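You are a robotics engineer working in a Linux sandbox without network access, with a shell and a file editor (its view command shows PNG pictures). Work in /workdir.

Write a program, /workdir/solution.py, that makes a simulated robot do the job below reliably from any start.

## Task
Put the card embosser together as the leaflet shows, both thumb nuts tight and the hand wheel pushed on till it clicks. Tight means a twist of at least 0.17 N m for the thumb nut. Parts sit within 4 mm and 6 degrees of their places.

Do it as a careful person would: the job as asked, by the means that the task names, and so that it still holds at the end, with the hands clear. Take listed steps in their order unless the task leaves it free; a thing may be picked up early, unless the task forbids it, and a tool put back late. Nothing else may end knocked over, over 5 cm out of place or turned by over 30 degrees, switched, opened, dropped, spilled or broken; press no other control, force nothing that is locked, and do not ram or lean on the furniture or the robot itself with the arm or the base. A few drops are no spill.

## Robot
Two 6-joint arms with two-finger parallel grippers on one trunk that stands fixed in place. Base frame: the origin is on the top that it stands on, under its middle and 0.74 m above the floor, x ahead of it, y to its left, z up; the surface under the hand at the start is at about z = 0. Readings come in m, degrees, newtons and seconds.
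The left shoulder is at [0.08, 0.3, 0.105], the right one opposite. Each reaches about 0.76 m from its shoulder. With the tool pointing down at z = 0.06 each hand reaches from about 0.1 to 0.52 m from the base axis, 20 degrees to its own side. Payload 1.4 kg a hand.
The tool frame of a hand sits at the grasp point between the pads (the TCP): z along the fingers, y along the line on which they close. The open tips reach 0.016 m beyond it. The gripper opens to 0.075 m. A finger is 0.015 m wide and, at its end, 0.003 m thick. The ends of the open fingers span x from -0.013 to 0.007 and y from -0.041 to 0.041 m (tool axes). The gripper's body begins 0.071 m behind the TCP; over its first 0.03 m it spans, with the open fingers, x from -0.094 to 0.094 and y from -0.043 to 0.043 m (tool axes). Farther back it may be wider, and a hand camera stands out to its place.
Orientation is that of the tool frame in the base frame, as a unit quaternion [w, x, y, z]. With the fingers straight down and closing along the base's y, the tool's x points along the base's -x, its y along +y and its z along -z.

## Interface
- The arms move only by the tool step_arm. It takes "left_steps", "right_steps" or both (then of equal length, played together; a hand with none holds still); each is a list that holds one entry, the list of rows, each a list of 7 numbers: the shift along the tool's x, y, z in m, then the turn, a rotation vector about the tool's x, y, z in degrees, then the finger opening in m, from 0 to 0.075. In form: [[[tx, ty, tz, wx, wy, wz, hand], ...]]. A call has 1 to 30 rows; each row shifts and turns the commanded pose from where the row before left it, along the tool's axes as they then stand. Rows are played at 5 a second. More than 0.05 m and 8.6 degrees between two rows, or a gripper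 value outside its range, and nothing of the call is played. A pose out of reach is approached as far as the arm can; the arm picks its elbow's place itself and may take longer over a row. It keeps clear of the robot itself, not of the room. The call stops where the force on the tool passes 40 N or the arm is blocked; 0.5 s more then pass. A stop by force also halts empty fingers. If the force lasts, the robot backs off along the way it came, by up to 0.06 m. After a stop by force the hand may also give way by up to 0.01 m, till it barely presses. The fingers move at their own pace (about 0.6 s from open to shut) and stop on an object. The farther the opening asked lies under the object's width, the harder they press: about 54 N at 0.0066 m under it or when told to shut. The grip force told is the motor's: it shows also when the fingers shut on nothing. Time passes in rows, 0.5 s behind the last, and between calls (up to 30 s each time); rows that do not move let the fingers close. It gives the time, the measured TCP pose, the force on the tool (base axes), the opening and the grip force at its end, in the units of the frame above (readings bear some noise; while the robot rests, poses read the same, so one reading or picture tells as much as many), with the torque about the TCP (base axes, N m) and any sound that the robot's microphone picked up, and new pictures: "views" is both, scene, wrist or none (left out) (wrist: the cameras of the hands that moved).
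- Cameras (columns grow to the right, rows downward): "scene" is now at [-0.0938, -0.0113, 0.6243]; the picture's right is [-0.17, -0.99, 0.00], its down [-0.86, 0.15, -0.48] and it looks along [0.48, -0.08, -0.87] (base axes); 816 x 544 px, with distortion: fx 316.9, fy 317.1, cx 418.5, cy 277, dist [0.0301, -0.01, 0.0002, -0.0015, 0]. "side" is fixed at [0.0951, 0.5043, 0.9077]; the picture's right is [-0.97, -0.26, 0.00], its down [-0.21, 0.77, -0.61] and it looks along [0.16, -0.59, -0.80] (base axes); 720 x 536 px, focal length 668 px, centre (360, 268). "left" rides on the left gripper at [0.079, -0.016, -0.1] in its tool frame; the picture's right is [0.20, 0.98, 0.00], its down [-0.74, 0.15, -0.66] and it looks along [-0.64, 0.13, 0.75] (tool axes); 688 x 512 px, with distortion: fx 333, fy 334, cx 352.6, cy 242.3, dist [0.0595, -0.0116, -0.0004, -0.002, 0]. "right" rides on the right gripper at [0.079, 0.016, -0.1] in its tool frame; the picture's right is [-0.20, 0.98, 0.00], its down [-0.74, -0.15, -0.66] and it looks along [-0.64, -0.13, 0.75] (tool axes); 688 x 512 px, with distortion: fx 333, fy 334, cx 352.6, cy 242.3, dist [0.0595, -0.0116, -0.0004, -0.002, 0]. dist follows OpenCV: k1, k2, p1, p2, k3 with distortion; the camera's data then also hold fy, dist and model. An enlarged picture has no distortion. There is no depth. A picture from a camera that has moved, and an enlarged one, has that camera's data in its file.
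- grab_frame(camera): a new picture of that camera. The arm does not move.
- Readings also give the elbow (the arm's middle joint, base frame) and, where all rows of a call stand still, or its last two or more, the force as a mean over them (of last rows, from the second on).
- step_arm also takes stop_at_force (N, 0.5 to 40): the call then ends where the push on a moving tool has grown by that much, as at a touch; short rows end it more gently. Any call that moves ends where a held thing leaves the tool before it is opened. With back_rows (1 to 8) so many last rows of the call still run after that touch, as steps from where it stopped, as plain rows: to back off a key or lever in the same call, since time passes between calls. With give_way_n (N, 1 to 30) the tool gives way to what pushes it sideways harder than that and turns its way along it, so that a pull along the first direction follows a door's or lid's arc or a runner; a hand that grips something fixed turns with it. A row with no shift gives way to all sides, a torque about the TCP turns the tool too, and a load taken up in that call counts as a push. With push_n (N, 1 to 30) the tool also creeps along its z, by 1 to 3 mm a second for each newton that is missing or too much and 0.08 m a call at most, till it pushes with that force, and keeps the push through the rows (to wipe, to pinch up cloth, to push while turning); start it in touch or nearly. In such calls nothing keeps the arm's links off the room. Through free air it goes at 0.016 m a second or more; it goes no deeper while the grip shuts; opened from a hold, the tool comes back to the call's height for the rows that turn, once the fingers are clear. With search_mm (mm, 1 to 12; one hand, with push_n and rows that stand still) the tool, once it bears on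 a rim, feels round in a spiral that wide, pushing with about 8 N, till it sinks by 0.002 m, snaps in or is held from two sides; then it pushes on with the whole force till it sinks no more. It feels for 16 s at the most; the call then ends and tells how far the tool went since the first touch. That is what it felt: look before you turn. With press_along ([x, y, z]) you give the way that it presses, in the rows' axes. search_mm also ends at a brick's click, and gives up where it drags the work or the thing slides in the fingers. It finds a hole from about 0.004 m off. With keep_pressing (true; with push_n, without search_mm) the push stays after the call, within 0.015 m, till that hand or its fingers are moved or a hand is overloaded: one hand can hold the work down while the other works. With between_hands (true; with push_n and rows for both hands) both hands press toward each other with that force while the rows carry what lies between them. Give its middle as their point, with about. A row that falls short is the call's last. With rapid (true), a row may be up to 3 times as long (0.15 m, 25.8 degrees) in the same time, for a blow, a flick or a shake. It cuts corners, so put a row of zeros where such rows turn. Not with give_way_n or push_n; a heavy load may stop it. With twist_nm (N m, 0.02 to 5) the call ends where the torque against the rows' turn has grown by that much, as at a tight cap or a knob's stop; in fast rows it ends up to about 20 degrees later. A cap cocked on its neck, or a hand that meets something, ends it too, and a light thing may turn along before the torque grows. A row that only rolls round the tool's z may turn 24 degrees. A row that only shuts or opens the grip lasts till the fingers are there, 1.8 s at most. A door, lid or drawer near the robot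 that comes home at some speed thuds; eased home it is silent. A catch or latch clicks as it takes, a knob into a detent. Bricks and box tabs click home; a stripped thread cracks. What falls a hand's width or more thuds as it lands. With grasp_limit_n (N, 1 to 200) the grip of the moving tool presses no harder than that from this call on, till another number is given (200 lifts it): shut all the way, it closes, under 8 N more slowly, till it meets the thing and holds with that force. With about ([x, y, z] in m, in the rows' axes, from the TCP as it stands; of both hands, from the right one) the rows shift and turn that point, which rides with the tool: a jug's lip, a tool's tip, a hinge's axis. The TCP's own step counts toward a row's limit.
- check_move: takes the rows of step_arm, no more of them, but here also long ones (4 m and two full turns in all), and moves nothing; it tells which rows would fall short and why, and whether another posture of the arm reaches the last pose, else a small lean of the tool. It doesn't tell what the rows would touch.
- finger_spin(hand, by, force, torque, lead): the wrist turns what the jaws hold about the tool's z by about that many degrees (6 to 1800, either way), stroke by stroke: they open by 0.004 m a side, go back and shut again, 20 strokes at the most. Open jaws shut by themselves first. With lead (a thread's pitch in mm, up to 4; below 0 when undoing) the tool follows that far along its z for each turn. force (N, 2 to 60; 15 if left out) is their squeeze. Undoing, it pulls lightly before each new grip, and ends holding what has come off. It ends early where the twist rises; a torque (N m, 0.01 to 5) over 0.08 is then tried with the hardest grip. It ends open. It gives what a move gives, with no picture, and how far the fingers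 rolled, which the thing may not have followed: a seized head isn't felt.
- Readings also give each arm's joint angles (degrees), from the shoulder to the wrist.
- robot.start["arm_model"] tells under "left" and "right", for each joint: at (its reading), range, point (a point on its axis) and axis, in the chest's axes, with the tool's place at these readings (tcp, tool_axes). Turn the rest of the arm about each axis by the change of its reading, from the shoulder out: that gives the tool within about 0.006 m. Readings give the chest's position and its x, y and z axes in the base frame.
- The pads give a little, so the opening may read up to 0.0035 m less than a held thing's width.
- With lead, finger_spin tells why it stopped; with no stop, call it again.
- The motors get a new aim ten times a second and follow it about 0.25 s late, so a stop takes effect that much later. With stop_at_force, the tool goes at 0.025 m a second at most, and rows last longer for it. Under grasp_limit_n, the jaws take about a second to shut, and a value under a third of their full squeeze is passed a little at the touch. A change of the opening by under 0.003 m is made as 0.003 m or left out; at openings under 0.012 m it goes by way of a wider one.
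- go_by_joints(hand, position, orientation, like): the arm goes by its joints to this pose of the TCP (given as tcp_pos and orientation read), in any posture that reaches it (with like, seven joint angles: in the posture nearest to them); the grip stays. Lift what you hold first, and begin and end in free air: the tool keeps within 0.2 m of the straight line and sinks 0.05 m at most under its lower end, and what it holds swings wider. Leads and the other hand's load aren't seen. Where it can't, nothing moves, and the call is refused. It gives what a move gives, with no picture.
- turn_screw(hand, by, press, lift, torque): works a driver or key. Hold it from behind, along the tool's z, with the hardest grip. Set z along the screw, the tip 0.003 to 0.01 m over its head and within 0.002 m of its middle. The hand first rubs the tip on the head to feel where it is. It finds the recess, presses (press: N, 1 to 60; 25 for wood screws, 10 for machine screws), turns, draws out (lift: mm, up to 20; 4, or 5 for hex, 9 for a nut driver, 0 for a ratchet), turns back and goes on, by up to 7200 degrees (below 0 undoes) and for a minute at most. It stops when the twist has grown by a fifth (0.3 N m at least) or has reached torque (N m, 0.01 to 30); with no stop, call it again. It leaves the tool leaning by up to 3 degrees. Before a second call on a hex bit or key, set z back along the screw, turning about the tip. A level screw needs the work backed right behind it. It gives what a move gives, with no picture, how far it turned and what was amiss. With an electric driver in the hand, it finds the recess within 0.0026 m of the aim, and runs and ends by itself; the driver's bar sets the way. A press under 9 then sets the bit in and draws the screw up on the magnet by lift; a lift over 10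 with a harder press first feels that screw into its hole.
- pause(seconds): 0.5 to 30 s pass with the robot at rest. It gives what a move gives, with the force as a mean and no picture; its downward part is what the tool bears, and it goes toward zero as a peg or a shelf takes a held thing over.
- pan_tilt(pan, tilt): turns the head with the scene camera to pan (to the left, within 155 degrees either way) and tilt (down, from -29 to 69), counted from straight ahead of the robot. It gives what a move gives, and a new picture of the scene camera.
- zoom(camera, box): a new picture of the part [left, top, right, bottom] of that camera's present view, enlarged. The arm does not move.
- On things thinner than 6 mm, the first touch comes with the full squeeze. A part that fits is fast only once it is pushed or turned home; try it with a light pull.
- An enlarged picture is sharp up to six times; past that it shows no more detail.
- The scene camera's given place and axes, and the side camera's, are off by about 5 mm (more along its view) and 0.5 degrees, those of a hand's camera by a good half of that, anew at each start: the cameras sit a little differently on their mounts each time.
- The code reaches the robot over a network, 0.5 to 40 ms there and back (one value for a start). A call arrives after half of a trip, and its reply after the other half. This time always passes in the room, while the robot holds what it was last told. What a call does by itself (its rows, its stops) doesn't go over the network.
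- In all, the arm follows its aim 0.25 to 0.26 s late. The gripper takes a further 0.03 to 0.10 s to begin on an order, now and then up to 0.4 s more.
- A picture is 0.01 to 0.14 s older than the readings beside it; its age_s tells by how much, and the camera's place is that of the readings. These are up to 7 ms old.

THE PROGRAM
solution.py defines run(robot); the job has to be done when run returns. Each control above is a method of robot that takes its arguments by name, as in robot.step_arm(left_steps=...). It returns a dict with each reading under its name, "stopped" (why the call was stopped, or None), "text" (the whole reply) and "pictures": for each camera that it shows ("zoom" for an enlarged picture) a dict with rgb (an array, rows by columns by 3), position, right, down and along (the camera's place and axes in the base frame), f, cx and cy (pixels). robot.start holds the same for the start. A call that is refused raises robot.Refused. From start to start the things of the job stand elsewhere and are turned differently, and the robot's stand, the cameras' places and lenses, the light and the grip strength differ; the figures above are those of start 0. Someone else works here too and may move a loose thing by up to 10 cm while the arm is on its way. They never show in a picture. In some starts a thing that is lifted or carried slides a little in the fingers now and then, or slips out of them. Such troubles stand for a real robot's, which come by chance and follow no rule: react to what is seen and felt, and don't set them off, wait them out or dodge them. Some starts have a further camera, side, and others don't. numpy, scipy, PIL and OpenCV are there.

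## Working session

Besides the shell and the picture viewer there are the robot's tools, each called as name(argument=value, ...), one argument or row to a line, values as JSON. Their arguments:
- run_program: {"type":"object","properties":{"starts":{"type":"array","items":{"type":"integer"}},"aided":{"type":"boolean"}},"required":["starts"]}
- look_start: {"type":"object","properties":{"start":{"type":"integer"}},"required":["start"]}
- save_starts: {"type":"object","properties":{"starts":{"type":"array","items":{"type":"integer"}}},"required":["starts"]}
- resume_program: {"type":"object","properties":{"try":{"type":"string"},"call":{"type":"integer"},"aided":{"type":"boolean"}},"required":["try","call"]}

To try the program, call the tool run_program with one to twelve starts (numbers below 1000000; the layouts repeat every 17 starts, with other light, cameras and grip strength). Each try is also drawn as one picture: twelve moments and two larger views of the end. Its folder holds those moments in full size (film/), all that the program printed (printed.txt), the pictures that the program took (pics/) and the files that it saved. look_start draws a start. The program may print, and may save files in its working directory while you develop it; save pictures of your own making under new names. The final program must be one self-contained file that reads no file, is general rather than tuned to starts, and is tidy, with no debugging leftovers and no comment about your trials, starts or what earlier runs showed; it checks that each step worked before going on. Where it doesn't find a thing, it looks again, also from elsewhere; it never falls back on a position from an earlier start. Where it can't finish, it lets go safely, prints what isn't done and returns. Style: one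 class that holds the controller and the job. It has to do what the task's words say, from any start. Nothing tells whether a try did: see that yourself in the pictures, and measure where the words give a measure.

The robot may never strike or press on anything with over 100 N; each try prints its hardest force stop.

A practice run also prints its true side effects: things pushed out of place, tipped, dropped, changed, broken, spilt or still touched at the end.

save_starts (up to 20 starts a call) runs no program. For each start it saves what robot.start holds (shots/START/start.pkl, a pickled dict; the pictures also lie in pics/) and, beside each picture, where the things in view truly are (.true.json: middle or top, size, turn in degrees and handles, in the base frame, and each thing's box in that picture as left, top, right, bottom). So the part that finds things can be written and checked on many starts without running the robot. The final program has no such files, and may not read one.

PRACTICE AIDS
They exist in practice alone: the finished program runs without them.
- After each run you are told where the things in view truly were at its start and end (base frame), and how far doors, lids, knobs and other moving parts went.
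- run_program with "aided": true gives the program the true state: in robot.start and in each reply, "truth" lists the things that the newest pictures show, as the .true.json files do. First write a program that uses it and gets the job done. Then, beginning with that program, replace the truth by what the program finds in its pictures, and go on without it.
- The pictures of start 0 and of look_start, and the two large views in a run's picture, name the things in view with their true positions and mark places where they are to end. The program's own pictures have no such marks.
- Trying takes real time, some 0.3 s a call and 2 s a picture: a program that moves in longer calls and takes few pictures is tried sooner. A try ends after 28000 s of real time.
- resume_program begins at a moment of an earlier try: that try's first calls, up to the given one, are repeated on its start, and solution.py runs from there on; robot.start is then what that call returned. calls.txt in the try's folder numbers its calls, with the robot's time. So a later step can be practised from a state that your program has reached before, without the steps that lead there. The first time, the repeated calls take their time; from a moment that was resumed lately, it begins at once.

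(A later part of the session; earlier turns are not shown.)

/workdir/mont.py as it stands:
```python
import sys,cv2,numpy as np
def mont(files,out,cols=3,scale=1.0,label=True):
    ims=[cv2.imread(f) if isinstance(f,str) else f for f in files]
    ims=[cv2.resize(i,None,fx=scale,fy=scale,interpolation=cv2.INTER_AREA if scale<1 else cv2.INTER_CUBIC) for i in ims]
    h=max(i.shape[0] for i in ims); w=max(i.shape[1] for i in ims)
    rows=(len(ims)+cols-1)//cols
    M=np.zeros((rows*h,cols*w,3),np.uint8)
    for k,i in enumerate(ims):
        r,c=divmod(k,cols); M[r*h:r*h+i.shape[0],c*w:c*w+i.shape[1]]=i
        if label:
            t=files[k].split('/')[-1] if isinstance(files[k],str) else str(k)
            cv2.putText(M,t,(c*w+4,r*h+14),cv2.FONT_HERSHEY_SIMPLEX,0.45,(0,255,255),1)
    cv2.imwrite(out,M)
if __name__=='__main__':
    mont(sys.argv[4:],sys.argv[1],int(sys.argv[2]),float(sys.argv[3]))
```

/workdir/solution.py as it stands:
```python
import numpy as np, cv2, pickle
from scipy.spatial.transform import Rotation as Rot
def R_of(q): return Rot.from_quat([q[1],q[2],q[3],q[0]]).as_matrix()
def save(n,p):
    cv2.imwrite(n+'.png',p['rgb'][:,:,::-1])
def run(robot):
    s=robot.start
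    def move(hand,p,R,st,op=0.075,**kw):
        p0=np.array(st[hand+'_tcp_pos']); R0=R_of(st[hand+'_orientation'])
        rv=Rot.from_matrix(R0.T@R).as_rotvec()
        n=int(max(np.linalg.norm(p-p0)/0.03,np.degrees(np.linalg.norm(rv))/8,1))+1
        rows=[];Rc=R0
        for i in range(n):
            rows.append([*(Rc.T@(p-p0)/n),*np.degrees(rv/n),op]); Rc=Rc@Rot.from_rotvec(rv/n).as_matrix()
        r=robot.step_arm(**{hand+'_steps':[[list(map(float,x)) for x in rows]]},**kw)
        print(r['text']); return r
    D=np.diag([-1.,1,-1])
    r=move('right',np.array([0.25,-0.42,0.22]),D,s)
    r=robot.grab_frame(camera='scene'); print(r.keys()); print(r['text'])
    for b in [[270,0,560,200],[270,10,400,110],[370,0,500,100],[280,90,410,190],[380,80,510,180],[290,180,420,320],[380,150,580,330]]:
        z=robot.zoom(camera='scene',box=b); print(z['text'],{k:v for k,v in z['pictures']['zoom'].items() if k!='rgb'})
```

run_program(
  starts=[4],
)

```text
start 4: the program ran to its end; ended at 2 s after 9 calls; force stops 0; side effects: none; picture: runs/003_start4/film.png
truly, at the start (base frame, m): rubber roller middle [0.392, -0.296, 0.022], turned -168.0 degrees; fluted roller middle [0.455, -0.293, 0.022], turned -168.0 degrees; bearing block middle [0.273, -0.339, 0.016], turned -78.0 degrees; pressure block middle [0.227, -0.348, 0.015], turned -78.0 degrees; bearing block middle [0.282, -0.383, 0.016], turned -78.0 degrees; pressure block middle [0.236, -0.392, 0.015], turned -78.0 degrees; bridge plate middle [0.319, -0.276, 0.018], turned -78.0 degrees; feed table middle [0.224, -0.265, 0.03], turned -78.0 degrees; thumb nut middle [0.293, -0.427, 0.013], turned -78.0 degrees; thumb nut middle [0.244, -0.438, 0.013], turned -78.0 degrees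; hand wheel middle [0.345, -0.401, 0.032], turned 12.0 degrees; parts board middle [0.344, -0.311, 0.007], turned -78.0 degrees; tie ribbon middle [0.364, 0.105, 0.001]; leaflet middle [0.634, -0.27, 0.133], turned -90.0 degrees; leaflet middle [0.634, 0.16, 0.133], turned -90.0 degrees; leaflet middle [0.634, 0.59, 0.133], turned -90.0 degrees
truly, at the end (base frame, m): rubber roller middle [0.392, -0.296, 0.022], turned -168.0 degrees; fluted roller middle [0.455, -0.293, 0.022], turned -168.0 degrees; bearing block middle [0.273, -0.339, 0.016], turned -78.0 degrees; pressure block middle [0.227, -0.348, 0.015], turned -78.0 degrees; bearing block middle [0.282, -0.383, 0.016], turned -78.0 degrees; pressure block middle [0.236, -0.392, 0.015], turned -78.0 degrees; bridge plate middle [0.319, -0.276, 0.018], turned -78.0 degrees; feed table middle [0.224, -0.265, 0.03], turned -78.0 degrees; thumb nut middle [0.293, -0.427, 0.013], turned -78.0 degrees; thumb nut middle [0.244, -0.438, 0.013], turned -78.0 degrees; hand wheel middle [0.345, -0.401, 0.032], turned 12.0 degrees; parts board middle [0.344, -0.311, 0.007], turned -78.0 degrees; tie ribbon middle [0.364, 0.105, 0.001]; leaflet middle [0.634, 0.16, 0.133], turned -90.0 degrees; leaflet middle [0.634, -0.27, 0.133], turned -90.0 degrees; leaflet middle [0.634, 0.59, 0.133], turned -90.0 degrees
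ght_joint angles: [-11.3, 10.0, 0.0, 82.6, 86.9, 89.6, -10.2]
right_elbow: [0.124, -0.3129, 0.3649]
right hand out of reach, approached as far as the arm can: row 5 (row 5: joint 4 at its end (1 is at the shoulder); short by 0.017 m and 0.0 degrees)
right joints allow a turn about the tool's z of: [140.0, -110.0]
chest position: [0.0001, 0.0001, 0.1053]
chest axes: [[1.0, 0.0, 0.0], [0.0, 1.0, 0.0], [0.0, 0.0, 1.0]]
head pan, tilt: [-19.8, 57.6]
dict_keys(['stopped', 'text', 'taken', 'pictures'])
taken
2.75 times; it has an f, cx and cy of its own {'position': array([-0.093 , -0.0241,  0.6283]), 'right': array([-0.3384, -0.941 ,  0.    ]), 'down': array([-0.7949,  0.2859, -0.5352]), 'along': array([ 0.5036, -0.1811, -0.8447]), 'f': 1162.0, 'cx': 416.7, 'cy': 752.1, 'age_s': 0.088}
5.49 times; it has an f, cx and cy of its own {'position': array([-0.093 , -0.0241,  0.6283]), 'right': array([-0.3384, -0.941 ,  0.    ]), 'down': array([-0.7949,  0.2859, -0.5352]), 'along': array([ 0.5036, -0.1811, -0.8447]), 'f': 2324.1, 'cx': 861.5, 'cy': 1450.7, 'age_s': 0.065}
5.53 times; it has an f, cx and cy of its own {'position': array([-0.093 , -0.0241,  0.6283]), 'right': array([-0.3384, -0.941 ,  0.    ]), 'down': array([-0.7949,  0.2859, -0.5352]), 'along': array([ 0.5036, -0.1811, -0.8447]), 'f': 2339.4, 'cx': 316.3, 'cy': 1514.6, 'age_s': 0.075}
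5.45 times; it has an f, cx and cy of its own {'position': array([-0.093 , -0.0241,  0.6283]), 'right': array([-0.3384, -0.941 ,  0.    ]), 'down': array([-0.7949,  0.2859, -0.5352]), 'along': array([ 0.5036, -0.1811, -0.8447]), 'f': 2307.1, 'cx': 805.9, 'cy': 1013.4, 'age_s': 0.072}
5.47 times; it has an f, cx and cy of its own {'position': array([-0.093 , -0.0241,  0.6283]), 'right': array([-0.3384, -0.941 ,  0.    ]), 'down': array([-0.7949,  0.2859, -0.5352]), 'along': array([ 0.5036, -0.1811, -0.8447]), 'f': 2314.6, 'cx': 263.0, 'cy': 1070.9, 'age_s': 0.082}
3.88 times; it has an f, cx and cy of its own {'position': array([-0.093 , -0.0241,  0.6283]), 'right': array([-0.3384, -0.941 ,  0.    ]), 'down': array([-0.7949,  0.2859, -0.5352]), 'along': array([ 0.5036, -0.1811, -0.8447]), 'f': 1640.5, 'cx': 653.0, 'cy': 375.2, 'age_s': 0.068}
3.02 times; it has an f, cx and cy of its own {'position': array([-0.093 , -0.0241,  0.6283]), 'right': array([-0.3384, -0.941 ,  0.    ]), 'down': array([-0.7949,  0.2858, -0.5352]), 'along': array([ 0.5036, -0.1811, -0.8447]), 'f': 1277.3, 'cx': 222.9, 'cy': 381.9, 'age_s': 0.078}
```

```bash
cd /workdir; ls -R runs/003_start4; cat runs/003_start4/calls.txt; head -40 runs/003_start4/printed.txt; cd runs/003_start4/pics; python3 ../../../mont.py ../../../v/m.png 2 1 $(ls *zoom*png | sed -n 2,5p)
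```

```text
runs/003_start4:
calls.txt
film
film.png
pics
printed.txt
solution.py

runs/003_start4/film:
00_0s.png
01_0s.png
02_0s.png
03_2s.png
04_2s.png
05_2s.png
06_2s.png
07_2s.png
08_2s.png
09_2s.png
10_2s.png
11_2s.png

runs/003_start4/pics:
000_left.json
000_left.png
000_right.json
000_right.png
000_scene.json
000_scene.png
000_side.json
000_side.png
002_scene.json
002_scene.png
003_zoom.json
003_zoom.png
004_zoom.json
004_zoom.png
005_zoom.json
005_zoom.png
006_zoom.json
006_zoom.png
007_zoom.json
007_zoom.png
008_zoom.json
008_zoom.png
009_zoom.json
009_zoom.png
1 1.6 s step_arm
2 1.6 s grab_frame
3 1.6 s zoom
4 1.6 s zoom
5 1.6 s zoom
6 1.6 s zoom
7 1.6 s zoom
8 1.7 s zoom
9 1.7 s zoom
t: 1.6
left_tcp_pos: [0.3969, 0.2929, 0.1132]
left_orientation: [-0.005, -0.004, 1.0, -0.008]
left_contact_force: [-0.7, 0.2, -0.5]
left_moment: [0.02, 0.0, 0.01]
left_opening: 0.0749
left_gripper_force: 0.0
left_joint angles: [0.6, 25.0, 0.0, 76.8, 78.9, 89.1, 1.1]
left_elbow: [0.1921, 0.2989, 0.344]
right_tcp_pos: [0.3255, -0.3596, 0.173]
right_orientation: [0.004, 0.01, 1.0, 0.003]
right_contact_force: [2.6, 0.2, 1.2]
right_moment: [0.0, -0.01, -0.03]
right_opening: 0.0749
right_gripper_force: 0.1
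right_joint angles: [-11.3, 10.0, 0.0, 82.6, 86.9, 89.6, -10.2]
right_elbow: [0.124, -0.3129, 0.3649]
right hand out of reach, approached as far as the arm can: row 5 (row 5: joint 4 at its end (1 is at the shoulder); short by 0.017 m and 0.0 degrees)
right joints allow a turn about the tool's z of: [140.0, -110.0]
chest position: [0.0001, 0.0001, 0.1053]
chest axes: [[1.0, 0.0, 0.0], [0.0, 1.0, 0.0], [0.0, 0.0, 1.0]]
head pan, tilt: [-19.8, 57.6]
dict_keys(['stopped', 'text', 'taken', 'pictures'])
taken
2.75 times; it has an f, cx and cy of its own {'position': array([-0.093 , -0.0241,  0.6283]), 'right': array([-0.3384, -0.941 ,  0.    ]), 'down': array([-0.7949,  0.2859, -0.5352]), 'along': array([ 0.5036, -0.1811, -0.8447]), 'f': 1162.0, 'cx': 416.7, 'cy': 752.1, 'age_s': 0.088}
5.49 times; it has an f, cx and cy of its own {'position': array([-0.093 , -0.0241,  0.6283]), 'right': array([-0.3384, -0.941 ,  0.    ]), 'down': array([-0.7949,  0.2859, -0.5352]), 'along': array([ 0.5036, -0.1811, -0.8447]), 'f': 2324.1, 'cx': 861.5, 'cy': 1450.7, 'age_s': 0.065}
5.53 times; it has an f, cx and cy of its own {'position': array([-0.093 , -0.0241,  0.6283]), 'right': array([-0.3384, -0.941 ,  0.    ]), 'down': array([-0.7949,  0.2859, -0.5352]), 'along': array([ 0.5036, -0.1811, -0.8447]), 'f': 2339.4, 'cx': 316.3, 'cy': 1514.6, 'age_s': 0.075}
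5.45 times; it has an f, cx and cy of its own {'position': array([-0.093 , -0.0241,  0.6283]), 'right': array([-0.3384, -0.941 ,  0.    ]), 'down': array([-0.7949,  0.2859, -0.5352]), 'along': array([ 0.5036, -0.1811, -0.8447]), 'f': 2307.1, 'cx': 805.9, 'cy': 1013.4, 'age_s': 0.072}
5.47 times; it has an f, cx and cy of its own {'position': array([-0.093 , -0.0241,  0.6283]), 'right': array([-0.3384, -0.941 ,  0.    ]), 'down': array([-0.7949,  0.2859, -0.5352]), 'along': array([ 0.5036, -0.1811, -0.8447]), 'f': 2314.6, 'cx': 263.0, 'cy': 1070.9, 'age_s': 0.082}
3.88 times; it has an f, cx and cy of its own {'position': array([-0.093 , -0.0241,  0.6283]), 'right': array([-0.3384, -0.941 ,  0.    ]), 'down': array([-0.7949,  0.2859, -0.5352]), 'along': array([ 0.5036, -0.1811, -0.8447]), 'f': 1640.5, 'cx': 653.0, 'cy': 375.2, 'age_s': 0.068}
3.02 times; it has an f, cx and cy of its own {'position': array([-0.093 , -0.0241,  0.6283]), 'right': array([-0.3384, -0.941 ,  0.    ]), 'down': array([-0.7949,  0.2858, -0.5352]), 'along': array([ 0.5036, -0.1811, -0.8447]), 'f': 1277.3, 'cx': 222.9, 'cy': 381.9, 'age_s': 0.078}
```

View /workdir/v/m.png

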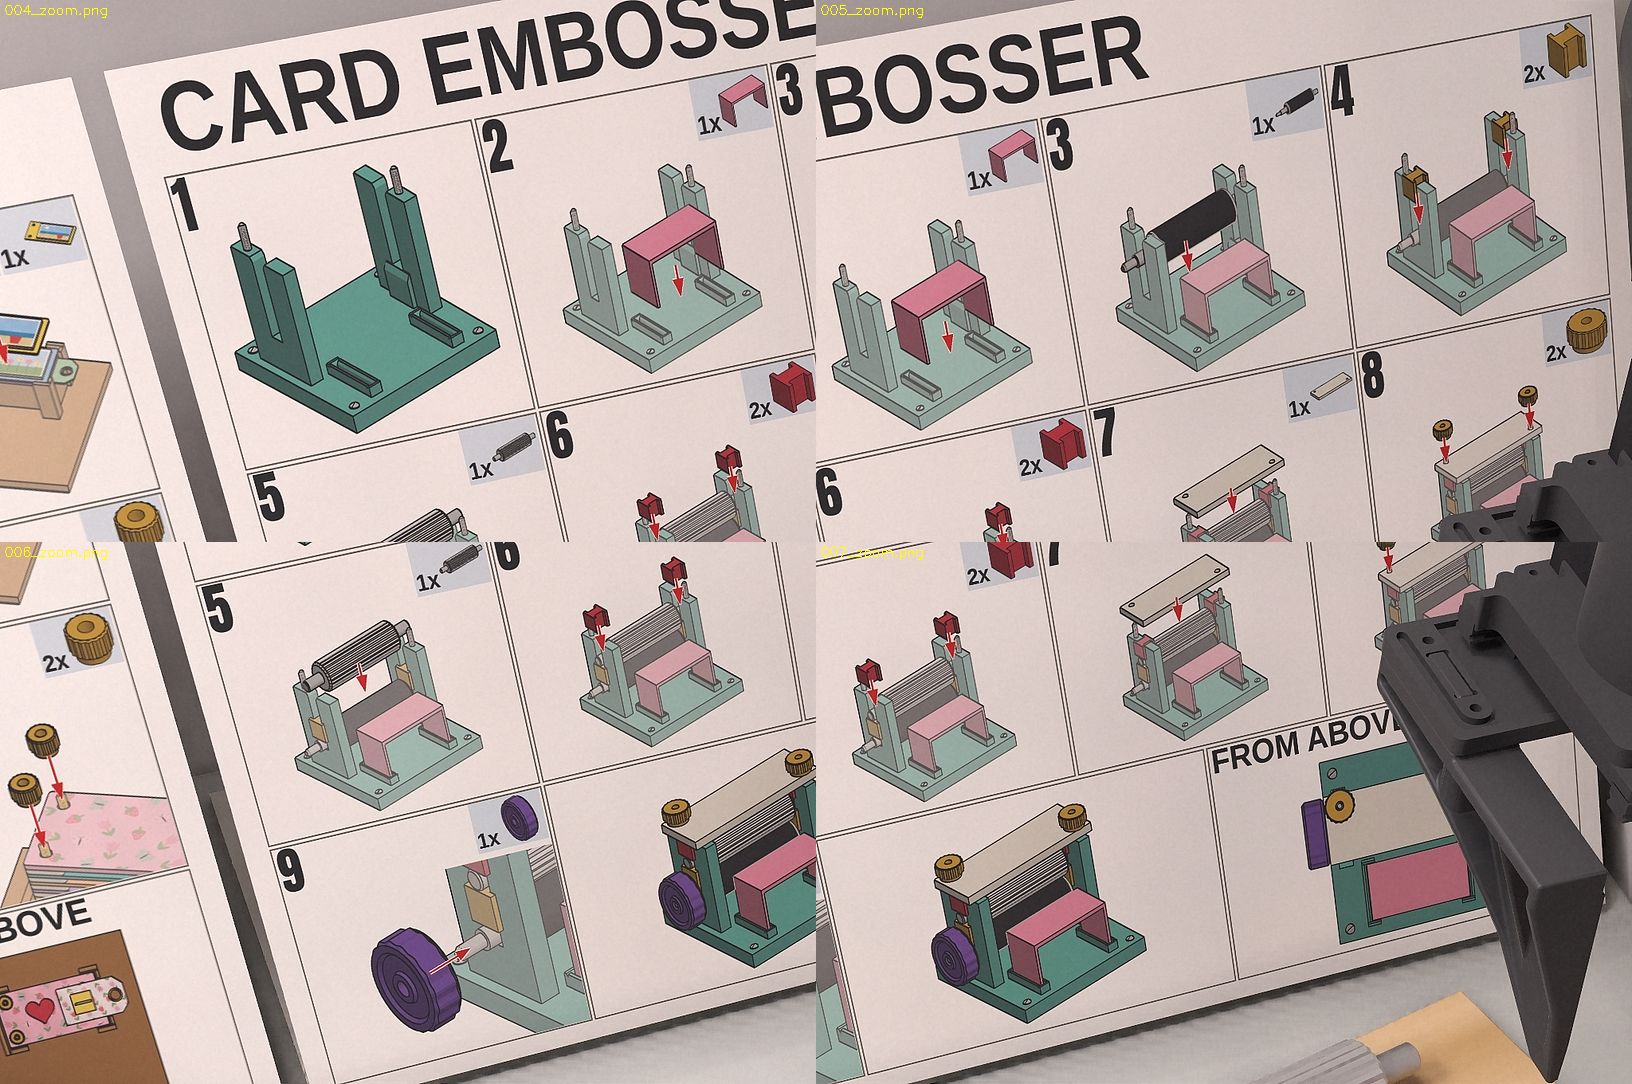

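```bash
cd /workdir; cd runs/003_start4/pics; python3 ../../../mont.py ../../../v/m.png 2 1 008_zoom.png 009_zoom.png
```

```text
(no output)
```

View /workdir/v/m.png

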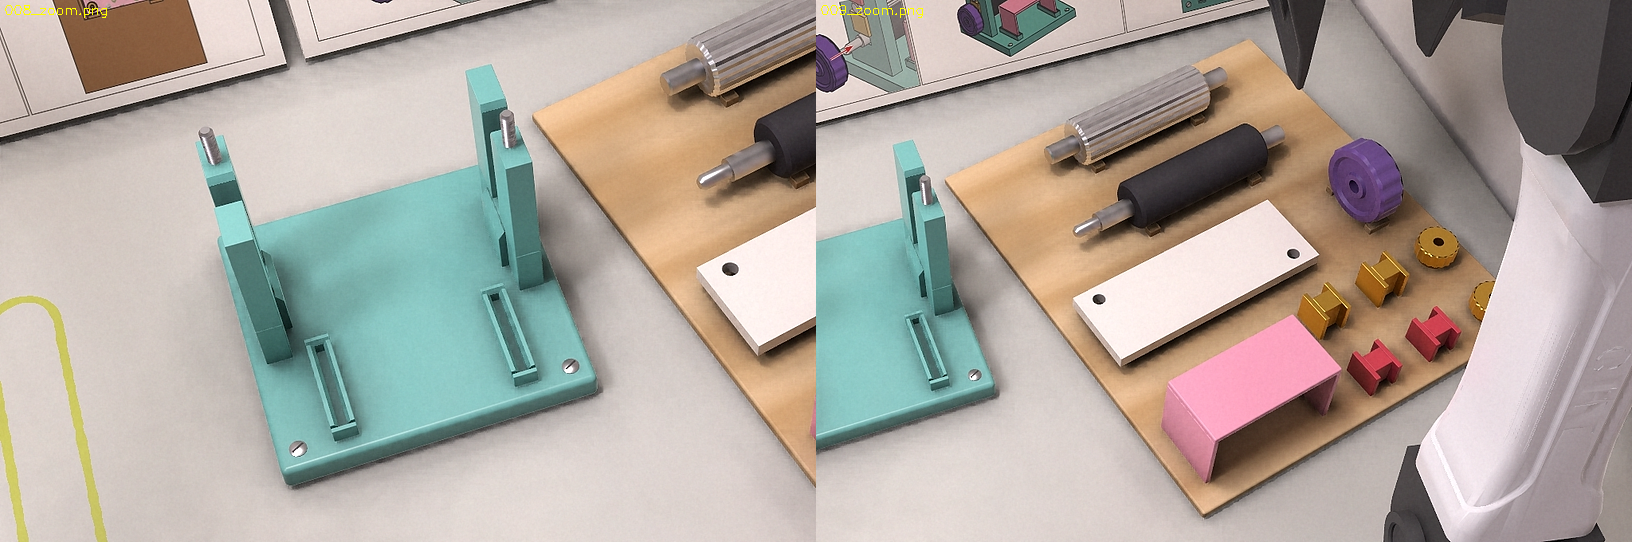

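View /workdir/runs/003_start4/film.png

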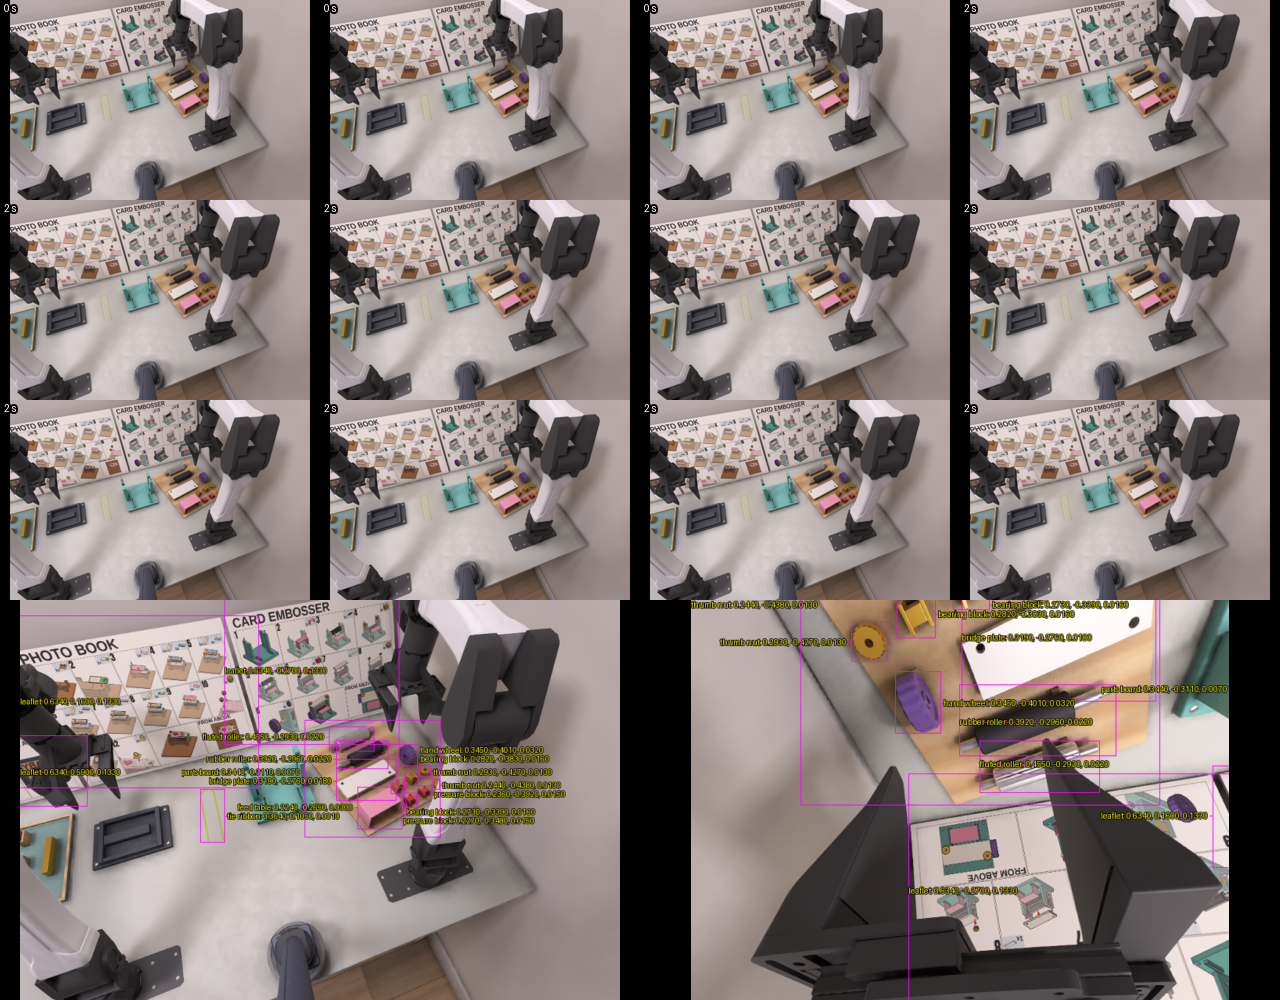

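```bash
cd /workdir; ls runs runs/*/ | head -30; cat shots/4/pics/000_right.true.json; echo; python3 - <<'E'
import pickle,numpy as np
np.set_printoptions(precision=4,suppress=True)
from scipy.spatial.transform import Rotation as Rot
for s in range(17):
    d=pickle.load(open(f'/workdir/shots/{s}/start.pkl','rb'))
    for h in ['right']:
        q=d[h+'_orientation'];R=Rot.from_quat([q[1],q[2],q[3],q[0]]).as_matrix();p=np.array(d[h+'_tcp_pos'])
        c=d['pictures'][h]
        print(s,h,R.T@(c['position']-p),R.T@c['right'],R.T@c['along'],c['cx'],c['cy'],c['dist'])
E
```

```text
runs:
002_start1
003_start4

runs/002_start1/:
pics

runs/003_start4/:
calls.txt
film
film.png
pics
printed.txt
solution.py
{"time_s": 0.0, "things": [{"name": "rubber roller", "centre": [0.392, -0.296, 0.022], "size": [0.032, 0.032, 0.16], "yaw": -168.0, "tilt": 90, "foot_top_z": [0.005, 0.039], "box": [212, 42, 479, 176]}, {"name": "fluted roller", "centre": [0.455, -0.293, 0.022], "size": [0.032, 0.032, 0.14], "yaw": -168.0, "tilt": 90, "foot_top_z": [0.005, 0.039], "box": [270, 155, 463, 246]}, {"name": "bearing block", "centre": [0.273, -0.339, 0.016], "size": [0.019, 0.022, 0.021], "yaw": -78.0, "tilt": 0, "foot_top_z": [0.006, 0.027]}, {"name": "pressure block", "centre": [0.227, -0.348, 0.015], "size": [0.019, 0.022, 0.018], "yaw": -78.0, "tilt": 0, "foot_top_z": [0.006, 0.024]}, {"name": "bearing block", "centre": [0.282, -0.383, 0.016], "size": [0.019, 0.022, 0.021], "yaw": -78.0, "tilt": 0, "foot_top_z": [0.006, 0.027]}, {"name": "pressure block", "centre": [0.236, -0.392, 0.015], "size": [0.019, 0.022, 0.018], "yaw": -78.0, "tilt": 0, "foot_top_z": [0.006, 0.024]}, {"name": "bridge plate", "centre": [0.319, -0.276, 0.018], "size": [0.146, 0.052, 0.008], "yaw": -78.0, "tilt": 0, "foot_top_z":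 [0.014, 0.022], "box": [178, -34, 424, 68]}, {"name": "feed table", "centre": [0.224, -0.265, 0.03], "size": [0.086, 0.044, 0.048], "yaw": -78.0, "tilt": 0, "foot_top_z": [0.006, 0.054]}, {"name": "thumb nut", "centre": [0.293, -0.427, 0.013], "size": [0.025, 0.024, 0.014], "yaw": -78.0, "tilt": 0, "foot_top_z": [0.006, 0.02], "box": [-30, -41, 10, -32]}, {"name": "thumb nut", "centre": [0.244, -0.438, 0.013], "size": [0.025, 0.024, 0.014], "yaw": -78.0, "tilt": 0, "foot_top_z": [0.006, 0.02]}, {"name": "hand wheel", "centre": [0.345, -0.401, 0.032], "size": [0.052, 0.052, 0.018], "yaw": 12.0, "tilt": 90, "foot_top_z": [0.001, 0.062], "box": [18, -11, 160, 126]}, {"name": "parts board", "centre": [0.344, -0.311, 0.007], "size": [0.25, 0.29, 0.014], "yaw": -78.0, "tilt": 0, "foot_top_z": [0.0, 0.014], "box": [-30, -41, 551, 258]}, {"name": "tie ribbon", "centre": [0.364, 0.105, 0.001], "corners": [[0.29, 0.121, 0.001], [0.28, 0.089, 0.001], [0.431, 0.094, 0.001], [0.432, 0.115, 0.001]], "top_z": 0.001}, {"name": "leaflet", "centre": [0.634, -0.27, 0.133], "size": [0.42, 0.193, 0.265], "yaw": -90.0, "tilt": 0, "foot_top_z": [0.0, 0.265], "box": [172, 219, 729, 523]}, {"name": "leaflet", "centre": [0.634, 0.16, 0.133], "size": [0.42, 0.193, 0.265], "yaw": -90.0, "tilt": 0, "foot_top_z": [0.0, 0.265], "box": [660, 207, 725, 356]}, {"name": "leaflet", "centre": [0.634, 0.59, 0.133], "size": [0.42, 0.193, 0.265], "yaw": -90.0, "tilt": 0, "foot_top_z": [0.0, 0.265]}]}
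0 right [ 0.0791  0.0157 -0.1   ] [-0.2019  0.9794 -0.0011] [-0.6438 -0.1318  0.7539] 352.6 242.3 [ 0.0595 -0.0116 -0.0004 -0.002   0.    ]
1 right [ 0.0791  0.0163 -0.0999] [-0.2027  0.9792  0.0006] [-0.6429 -0.1336  0.7541] 352.6 242.3 [ 0.0595 -0.0116 -0.0004 -0.002   0.    ]
2 right [ 0.0787  0.0166 -0.1004] [-0.2043  0.9789 -0.0028] [-0.6431 -0.1321  0.7544] 352.6 242.3 [ 0.0595 -0.0116 -0.0004 -0.002   0.    ]
3 right [ 0.0787  0.0162 -0.1002] [-0.2018  0.9795 -0.0007] [-0.644  -0.1322  0.7535] 352.6 242.3 [ 0.0595 -0.0116 -0.0004 -0.002   0.    ]
4 right [ 0.079   0.0162 -0.1003] [-0.2014  0.9795  0.0007] [-0.643  -0.1327  0.7542] 352.6 242.3 [ 0.0595 -0.0116 -0.0004 -0.002   0.    ]
5 right [ 0.0784  0.0163 -0.1005] [-0.2031  0.9792  0.0003] [-0.6428 -0.1335  0.7543] 352.6 242.3 [ 0.0595 -0.0116 -0.0004 -0.002   0.    ]
6 right [ 0.0782  0.0162 -0.1005] [-0.203   0.9792  0.0006] [-0.6421 -0.1337  0.7549] 352.6 242.3 [ 0.0595 -0.0116 -0.0004 -0.002   0.    ]
7 right [ 0.079   0.0162 -0.1005] [-0.2035  0.9791  0.0012] [-0.6433 -0.1347  0.7537] 352.6 242.3 [ 0.0595 -0.0116 -0.0004 -0.002   0.    ]
8 right [ 0.0787  0.0159 -0.1003] [-0.2019  0.9794 -0.0005] [-0.6423 -0.1321  0.755 ] 352.6 242.3 [ 0.0595 -0.0116 -0.0004 -0.002   0.    ]
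9 right [ 0.0789  0.0162 -0.1004] [-0.2027  0.9793  0.0012] [-0.6429 -0.134   0.7542] 352.6 242.3 [ 0.0595 -0.0116 -0.0004 -0.002   0.    ]
10 right [ 0.0784  0.0162 -0.1003] [-0.201   0.9795  0.0012] [-0.6443 -0.1332  0.7531] 352.6 242.3 [ 0.0595 -0.0116 -0.0004 -0.002   0.    ]
11 right [ 0.0789  0.0164 -0.1001] [-0.2032  0.9791 -0.0015] [-0.6448 -0.1327  0.7527] 352.6 242.3 [ 0.0595 -0.0116 -0.0004 -0.002   0.    ]
12 right [ 0.0793  0.0161 -0.1002] [-0.2032  0.9792  0.0008] [-0.6445 -0.1344  0.7528] 352.6 242.3 [ 0.0595 -0.0116 -0.0004 -0.002   0.    ]
13 right [ 0.0786  0.0159 -0.1001] [-0.2017  0.9794 -0.0002] [-0.6445 -0.1326  0.753 ] 352.6 242.3 [ 0.0595 -0.0116 -0.0004 -0.002   0.    ]
14 right [ 0.0789  0.0163 -0.1006] [-0.1993  0.9799  0.001 ] [-0.6439 -0.1318  0.7536] 352.6 242.3 [ 0.0595 -0.0116 -0.0004 -0.002   0.    ]
15 right [ 0.0792  0.0168 -0.1001] [-0.2041  0.9789  0.0029] [-0.6416 -0.136   0.7549] 352.6 242.3 [ 0.0595 -0.0116 -0.0004 -0.002   0.    ]
16 right [ 0.0785  0.0161 -0.1002] [-0.2026  0.9792 -0.0005] [-0.6416 -0.1324  0.7555] 352.6 242.3 [ 0.0595 -0.0116 -0.0004 -0.002   0.    ]
```

```bash
mkdir -p /workdir/dev; cd /workdir/dev; cat > kin.py <<'E'
import numpy as np, cv2, pickle, json, time
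from scipy.spatial.transform import Rotation as Rot
np.set_printoptions(precision=4,suppress=True,linewidth=160)
def R_of(q): return Rot.from_quat([q[1],q[2],q[3],q[0]]).as_matrix()
def rot(v): return cv2.Rodrigues(np.asarray(v,float))[0]
def rvec(R): return Rot.from_matrix(R).as_rotvec()
def T_of(R,p):
    T=np.eye(4);T[:3,:3]=R;T[:3,3]=p;return T
def inv(T): return T_of(T[:3,:3].T,-T[:3,:3].T@T[:3,3])
def rx(d): return rot([np.radians(d),0,0])
def ry(d): return rot([0,np.radians(d),0])
def rz(d): return rot([0,0,np.radians(d)])
DOWN=np.diag([-1.,1,-1])
IDX=[0,1,3,4,5,6]
class Kin:
    def __init__(s,start,hand):
        m=start['arm_model'][hand]; c=np.array([0,0,0.105])
        s.q0=np.radians(np.array(m['at'])[IDX]); s.lim=np.radians(np.array(m['range'])[IDX])
        s.pt=np.array(m['point'])[IDX]+c; a=np.array(m['axis'])[IDX]; s.ax=a/np.linalg.norm(a,axis=1)[:,None]
        s.T0=T_of(Rot.from_matrix(np.array(m['tool_axes']).T).as_matrix(),np.array(m['tcp'])+c)
    def fk(s,q,jac=False):
        T=np.eye(4);A=[];P=[]
        for i in range(6):
            A.append(T[:3,:3]@s.ax[i]);P.append(T[:3,:3]@s.pt[i]+T[:3,3])
            R=rot(s.ax[i]*(q[i]-s.q0[i]));T=T@T_of(R,s.pt[i]-R@s.pt[i])
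        T=T@s.T0
        if not jac: return T
        A=np.array(A);P=np.array(P)
        return T,np.vstack([np.cross(A,T[:3,3]-P).T,A.T])
    def ik(s,T,q=None):
        q=s.q0.copy() if q is None else q.copy()
        for it in range(40):
            F,J=s.fk(q,True)
            e=np.r_[T[:3,3]-F[:3,3],rvec(T[:3,:3]@F[:3,:3].T)]
            if np.abs(e).max()<1e-6: return q
            d=np.linalg.solve(J.T@J+1e-6*np.eye(6),J.T@e); q+=d*min(1,0.4/np.abs(d).max())
        return None
    def margin(s,T):
        q=s.ik(T)
        if q is None: return -99
        return np.degrees(min((q-s.lim[:,0]).min(),(s.lim[:,1]-q).min()))
E
cat > t1.py <<'E'
from kin import *
d=pickle.load(open('../shots/4/start.pkl','rb'))
K=Kin(d,'right')
print(K.fk(np.radians([-11.3, 10.0, 82.6, 86.9, 89.6, -10.2])))
# frame measure from zoom
c=json.load(open('../runs/003_start4/pics/008_zoom.json'))
def ray(c,u,v): return np.array(c['along'])+np.array(c['right'])*(u-c['cx'])/c['f']+np.array(c['down'])*(v-c['cy'])/c['f']
def at(c,u,v,z): r=ray(c,u,v);p=np.array(c['position']);return p+r*(z-p[2])/r[2]
for n,u,v,z in [('c',287,487,0),('c',598,393,0),('screwL',298,448,0.012),('screwR',571,366,0.012),('postLfoot',268,362,.012),('postLfoot',292,356,.012),('postRfoot',521,289,.012),('postRfoot',543,283,.012)]: print(n,at(c,u,v,z))
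for z in [.10,.105,.11,.115,.12]: print(z,at(c,226,245,z),at(c,255,238,z),at(c,505,168,z),at(c,533,161,z))
for z in [.12,.125,.13,.135]: print(z,at(c,206,130,z),at(c,508,115,z))
E
python3 t1.py
```

```text
[[-0.9998  0.0191  0.0099  0.3255]
 [ 0.0192  0.9998  0.0051 -0.3598]
 [-0.0098  0.0053 -0.9999  0.1731]
 [ 0.      0.      0.      1.    ]]
c [0.2813 0.0104 0.    ]
c [ 0.281  -0.1323  0.    ]
screwL [0.2913 0.0009 0.012 ]
screwR [ 0.2914 -0.1234  0.012 ]
postLfoot [0.3392 0.0034 0.012 ]
postLfoot [ 0.3388 -0.0075  0.012 ]
postRfoot [ 0.3392 -0.115   0.012 ]
postRfoot [ 0.339  -0.1255  0.012 ]
0.1 [0.3382 0.003  0.1   ] [ 0.3377 -0.0087  0.1   ] [ 0.3384 -0.1141  0.1   ] [ 0.338  -0.1261  0.1   ]
0.105 [0.3341 0.0027 0.105 ] [ 0.3336 -0.0089  0.105 ] [ 0.3343 -0.1132  0.105 ] [ 0.3339 -0.1251  0.105 ]
0.11 [0.33   0.0025 0.11  ] [ 0.3296 -0.009   0.11  ] [ 0.3302 -0.1124  0.11  ] [ 0.3299 -0.1242  0.11  ]
0.115 [0.326  0.0022 0.115 ] [ 0.3255 -0.0092  0.115 ] [ 0.3261 -0.1115  0.115 ] [ 0.3258 -0.1232  0.115 ]
0.12 [0.3219 0.002  0.12  ] [ 0.3214 -0.0093  0.12  ] [ 0.322  -0.1106  0.12  ] [ 0.3217 -0.1222  0.12  ]
0.12 [ 0.382  -0.0025  0.12  ] [ 0.3483 -0.1199  0.12  ]
0.125 [ 0.3773 -0.0027  0.125 ] [ 0.3439 -0.119   0.125 ]
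0.13 [ 0.3727 -0.0029  0.13  ] [ 0.3396 -0.1181  0.13  ]
0.135 [ 0.368  -0.0031  0.135 ] [ 0.3352 -0.1171  0.135 ]
```

```bash
cd /workdir/dev; cat > t2.py <<'E'
from kin import *
d=pickle.load(open('../shots/4/start.pkl','rb'))
# frame location in all starts by teal blob
for s in range(17):
    dd=pickle.load(open(f'../shots/{s}/start.pkl','rb'))
    out=[]
    for cam in ['scene','side']:
        c=dd['pictures'][cam];hsv=cv2.cvtColor(c['rgb'],cv2.COLOR_RGB2HSV)
        m=(hsv[...,0]>65)&(hsv[...,0]<100)&(hsv[...,1]>60)
        v,u=np.nonzero(m)
        r=c['along']+np.outer((u-c['cx'])/c['f'],c['right'])+np.outer((v-c['cy'])/c['f'],c['down'])
        P=c['position']+r*((0.02-c['position'][2])/r[:,2])[:,None]
        k=(P[:,0]<0.52)&(P[:,0]>0.1)&(np.abs(P[:,1])<0.25)
        out.append((k.sum(),np.median(P[k],0)[:2] if k.any() else None))
    print(s,out)
for hand in ['right','left']:
  K=Kin(d,hand)
  for p in [(0.382,-0.0025),(0.348,-0.12),(0.41,0.02)]:
    print(hand,p)
    for yaw in range(-180,180,20):
        zs=[z for z in np.arange(0.0,0.25,0.004) if K.margin(T_of(rz(yaw)@DOWN,[*p,z]))>0]
        print(yaw, f'{max(zs):.3f}' if zs else '-',end=' | ')
    print()
E
python3 t2.py
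```

```text
0 [(np.int64(3040), array([ 0.3593, -0.069 ])), (np.int64(7322), array([ 0.3655, -0.0561]))]
1 [(np.int64(5158), array([ 0.3588, -0.0642])), (np.int64(9903), array([ 0.3683, -0.0586]))]
2 [(np.int64(9557), array([ 0.3105, -0.0036])), (np.int64(10274), array([ 0.3159, -0.0255]))]
3 [(np.int64(4298), array([ 0.3553, -0.0662])), (np.int64(7531), array([ 0.3717, -0.0739]))]
4 [(np.int64(5407), array([ 0.3414, -0.0592])), (np.int64(8272), array([ 0.3664, -0.0464]))]
5 [(np.int64(9885), array([ 0.3245, -0.0243])), (np.int64(5420), array([ 0.3108, -0.0115]))]
6 [(np.int64(6475), array([ 0.3625, -0.0383])), (np.int64(8470), array([ 0.3709, -0.0622]))]
7 [(np.int64(3247), array([ 0.335 , -0.0956])), (np.int64(2785), array([ 0.3767, -0.0687]))]
8 [(np.int64(1363), array([ 0.3364, -0.1149])), (np.int64(4935), array([ 0.3618, -0.065 ]))]
9 [(np.int64(8205), array([ 0.3518, -0.0503])), (np.int64(2840), array([ 0.3585, -0.058 ]))]
10 [(np.int64(7700), array([ 0.3638, -0.0577])), (np.int64(5734), array([ 0.3642, -0.066 ]))]
11 [(np.int64(5136), array([ 0.3535, -0.056 ])), (np.int64(9014), array([ 0.3646, -0.0519]))]
12 [(np.int64(8631), array([ 0.3753, -0.05  ])), (np.int64(10148), array([ 0.3741, -0.0628]))]
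13 [(np.int64(4036), array([ 0.3008, -0.0019])), (np.int64(6511), array([ 0.3155, -0.0447]))]
14 [(np.int64(7760), array([ 0.3015, -0.0143])), (np.int64(8780), array([ 0.3237, -0.0103]))]
15 [(np.int64(8023), array([ 0.3756, -0.0693])), (np.int64(1517), array([ 0.367 , -0.0703]))]
16 [(np.int64(3035), array([ 0.3504, -0.0645])), (np.int64(8483), array([ 0.3658, -0.0673]))]
right (0.382, -0.0025)
-180 - | -160 - | -140 - | -120 - | -100 - | -80 0.132 | -60 0.120 | -40 0.108 | -20 0.096 | 0 0.080 | 20 0.072 | 40 0.068 | 60 0.068 | 80 0.076 | 100 0.092 | 120 0.104 | 140 0.116 | 160 0.128 | 
right (0.348, -0.12)
-180 - | -160 - | -140 - | -120 - | -100 - | -80 0.172 | -60 0.168 | -40 0.164 | -20 0.156 | 0 0.152 | 20 0.152 | 40 0.152 | 60 0.152 | 80 0.156 | 100 0.160 | 120 0.168 | 140 0.172 | 160 - | 
right (0.41, 0.02)
-180 - | -160 - | -140 - | -120 - | -100 - | -80 0.104 | -60 0.088 | -40 0.068 | -20 0.044 | 0 0.024 | 20 0.004 | 40 - | 60 0.000 | 80 0.016 | 100 0.040 | 120 0.064 | 140 0.084 | 160 0.100 | 
left (0.382, -0.0025)
-180 - | -160 0.128 | -140 0.116 | -120 0.100 | -100 0.084 | -80 0.072 | -60 0.064 | -40 0.060 | -20 0.068 | 0 0.076 | 20 0.092 | 40 0.104 | 60 0.120 | 80 - | 100 - | 120 - | 140 - | 160 - | 
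left (0.348, -0.12)
-180 - | -160 0.036 | -140 0.004 | -120 - | -100 - | -80 - | -60 - | -40 - | -20 - | 0 - | 20 - | 40 0.024 | 60 0.052 | 80 - | 100 - | 120 - | 140 - | 160 - | 
left (0.41, 0.02)
-180 - | -160 0.124 | -140 0.112 | -120 0.096 | -100 0.080 | -80 0.068 | -60 0.056 | -40 0.052 | -20 0.056 | 0 0.064 | 20 0.080 | 40 0.096 | 60 0.112 | 80 0.124 | 100 - | 120 - | 140 - | 160 - | 
```

```bash
cd /workdir/dev; cat > mv0.py <<'E'
class A:
    def __init__(s,robot,hand='right'):
        s.r=robot;s.h=hand;s.st=robot.start;s.cmd=s.pose();s.op=0.075;s.K=Kin(robot.start,hand);s.log=[]
    def pose(s): return T_of(R_of(s.st[s.h+'_orientation']),s.st[s.h+'_tcp_pos'])
    def rows(s,T,step=0.03,ang=8,op=None,hold=0):
        if op is not None: s.op=op
        T0=s.cmd; rv=rvec(T0[:3,:3].T@T[:3,:3]);dp=T[:3,3]-T0[:3,3]
        n=int(max(np.linalg.norm(dp)/step,np.degrees(np.linalg.norm(rv))/ang))+1
        rows=[];Rc=T0[:3,:3]
        for i in range(n):
            rows.append([*map(float,Rc.T@dp/n),*map(float,np.degrees(rv/n)),s.op]); Rc=Rc@rot(rv/n)
        s.cmd=T.copy()
        return rows+[[0,0,0,0,0,0,s.op]]*hold
    def go(s,T,step=0.03,ang=8,op=None,hold=0,**kw):
        rows=s.rows(T,step,ang,op,hold)
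        while rows:
            s.st=s.r.step_arm(**{s.h+'_steps':[rows[:30]]},**kw);rows=rows[30:]
        M=s.pose();e=M[:3,3]-T[:3,3]
        print('go',T[:3,3],'err mm',(e*1e3).round(1),'deg',np.degrees(rvec(M[:3,:3]@T[:3,:3].T)).round(2),'F',s.st[s.h+'_contact_force'],s.st['stopped'],'margin %.1f'%s.K.margin(T),[l for l in s.st['text'].split('\n') if 'reach' in l])
        s.log.append(dict(cmd=T.copy(),st={k:v for k,v in s.st.items() if k!='pictures'}))
    def zoom(s,box,cam=None):
        z=s.r.zoom(camera=cam or s.h,box=[int(b) for b in box])['pictures']['zoom'];return z
    def look(s,P,half):
        c=s.r.grab_frame(camera=s.h)['pictures'][s.h] if not hasattr(s,'Tc') else None
        if c is not None:
            s.Tc=inv(s.pose())@T_of(np.c_[c['right'],c['down'],c['along']],c['position'])
        q=inv(s.pose()@s.Tc)@np.r_[P,1];u=333*q[0]/q[2]+352.6;v=334*q[1]/q[2]+242.3;w=333*half/q[2]
        w=min(w,340);h=w*512/688;u=np.clip(u,w,688-w);v=np.clip(v,h,512-h)
        return s.zoom([u-w,v-h,u+w,v+h])
def TP(p,yaw=0,tilt=0,az=None):
    az=yaw if az is None else az
    return T_of(rot(np.radians(tilt)*np.array([np.sin(np.radians(az)),-np.cos(np.radians(az)),0]))@rz(yaw)@DOWN,p)
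E
cat > e1.py <<'E'
def run(robot):
    a=A(robot)
    for i in range(3): a.go(a.cmd)
    a.go(TP([0.40,-0.29,0.18],0,15))
    a.go(a.cmd)
    F=np.array([0.365,-0.061,0.05])
    for p,yaw,tilt,az in [([0.40,-0.06,0.18],0,22,30),([0.36,-0.06,0.18],0,20,35),([0.37,-0.03,0.18],45,22,40),([0.37,-0.04,0.18],90,22,40),([0.38,-0.05,0.18],130,20,40),([0.37,-0.06,0.18],45,20,40),([0.38,-0.08,0.18],-30,18,35),([0.37,-0.08,0.175],-75,15,35)]:
        a.go(TP(p,yaw,tilt,az),hold=2,views='wrist')
        a.look(F,0.11)
    a.go(TP([0.36,-0.2,0.18],0,15,20))
    a.go(TP([0.30,-0.36,0.12],12,0),hold=2,views='wrist')
    a.look([0.275,-0.36,0.016],0.05)
    a.look([0.23,-0.37,0.016],0.05)
    a.look([0.293,-0.427,0.016],0.03)
    a.go(TP([0.34,-0.38,0.10],-70,0),hold=2,views='wrist')
    a.look([0.345,-0.401,0.032],0.04)
    a.look([0.29,-0.40,0.016],0.05)
    a.go(TP([0.39,-0.22,0.10],-70,0),hold=2,views='wrist')
    a.look([0.377,-0.225,0.022],0.04)
    a.go(TP([0.41,-0.24,0.08],12,0),hold=2,views='wrist')
    a.look([0.377,-0.225,0.022],0.04)
    pickle.dump(a.log,open('log.pkl','wb'))
E
cat kin.py mv0.py e1.py > ../solution.py
```

```text
(no output)
```

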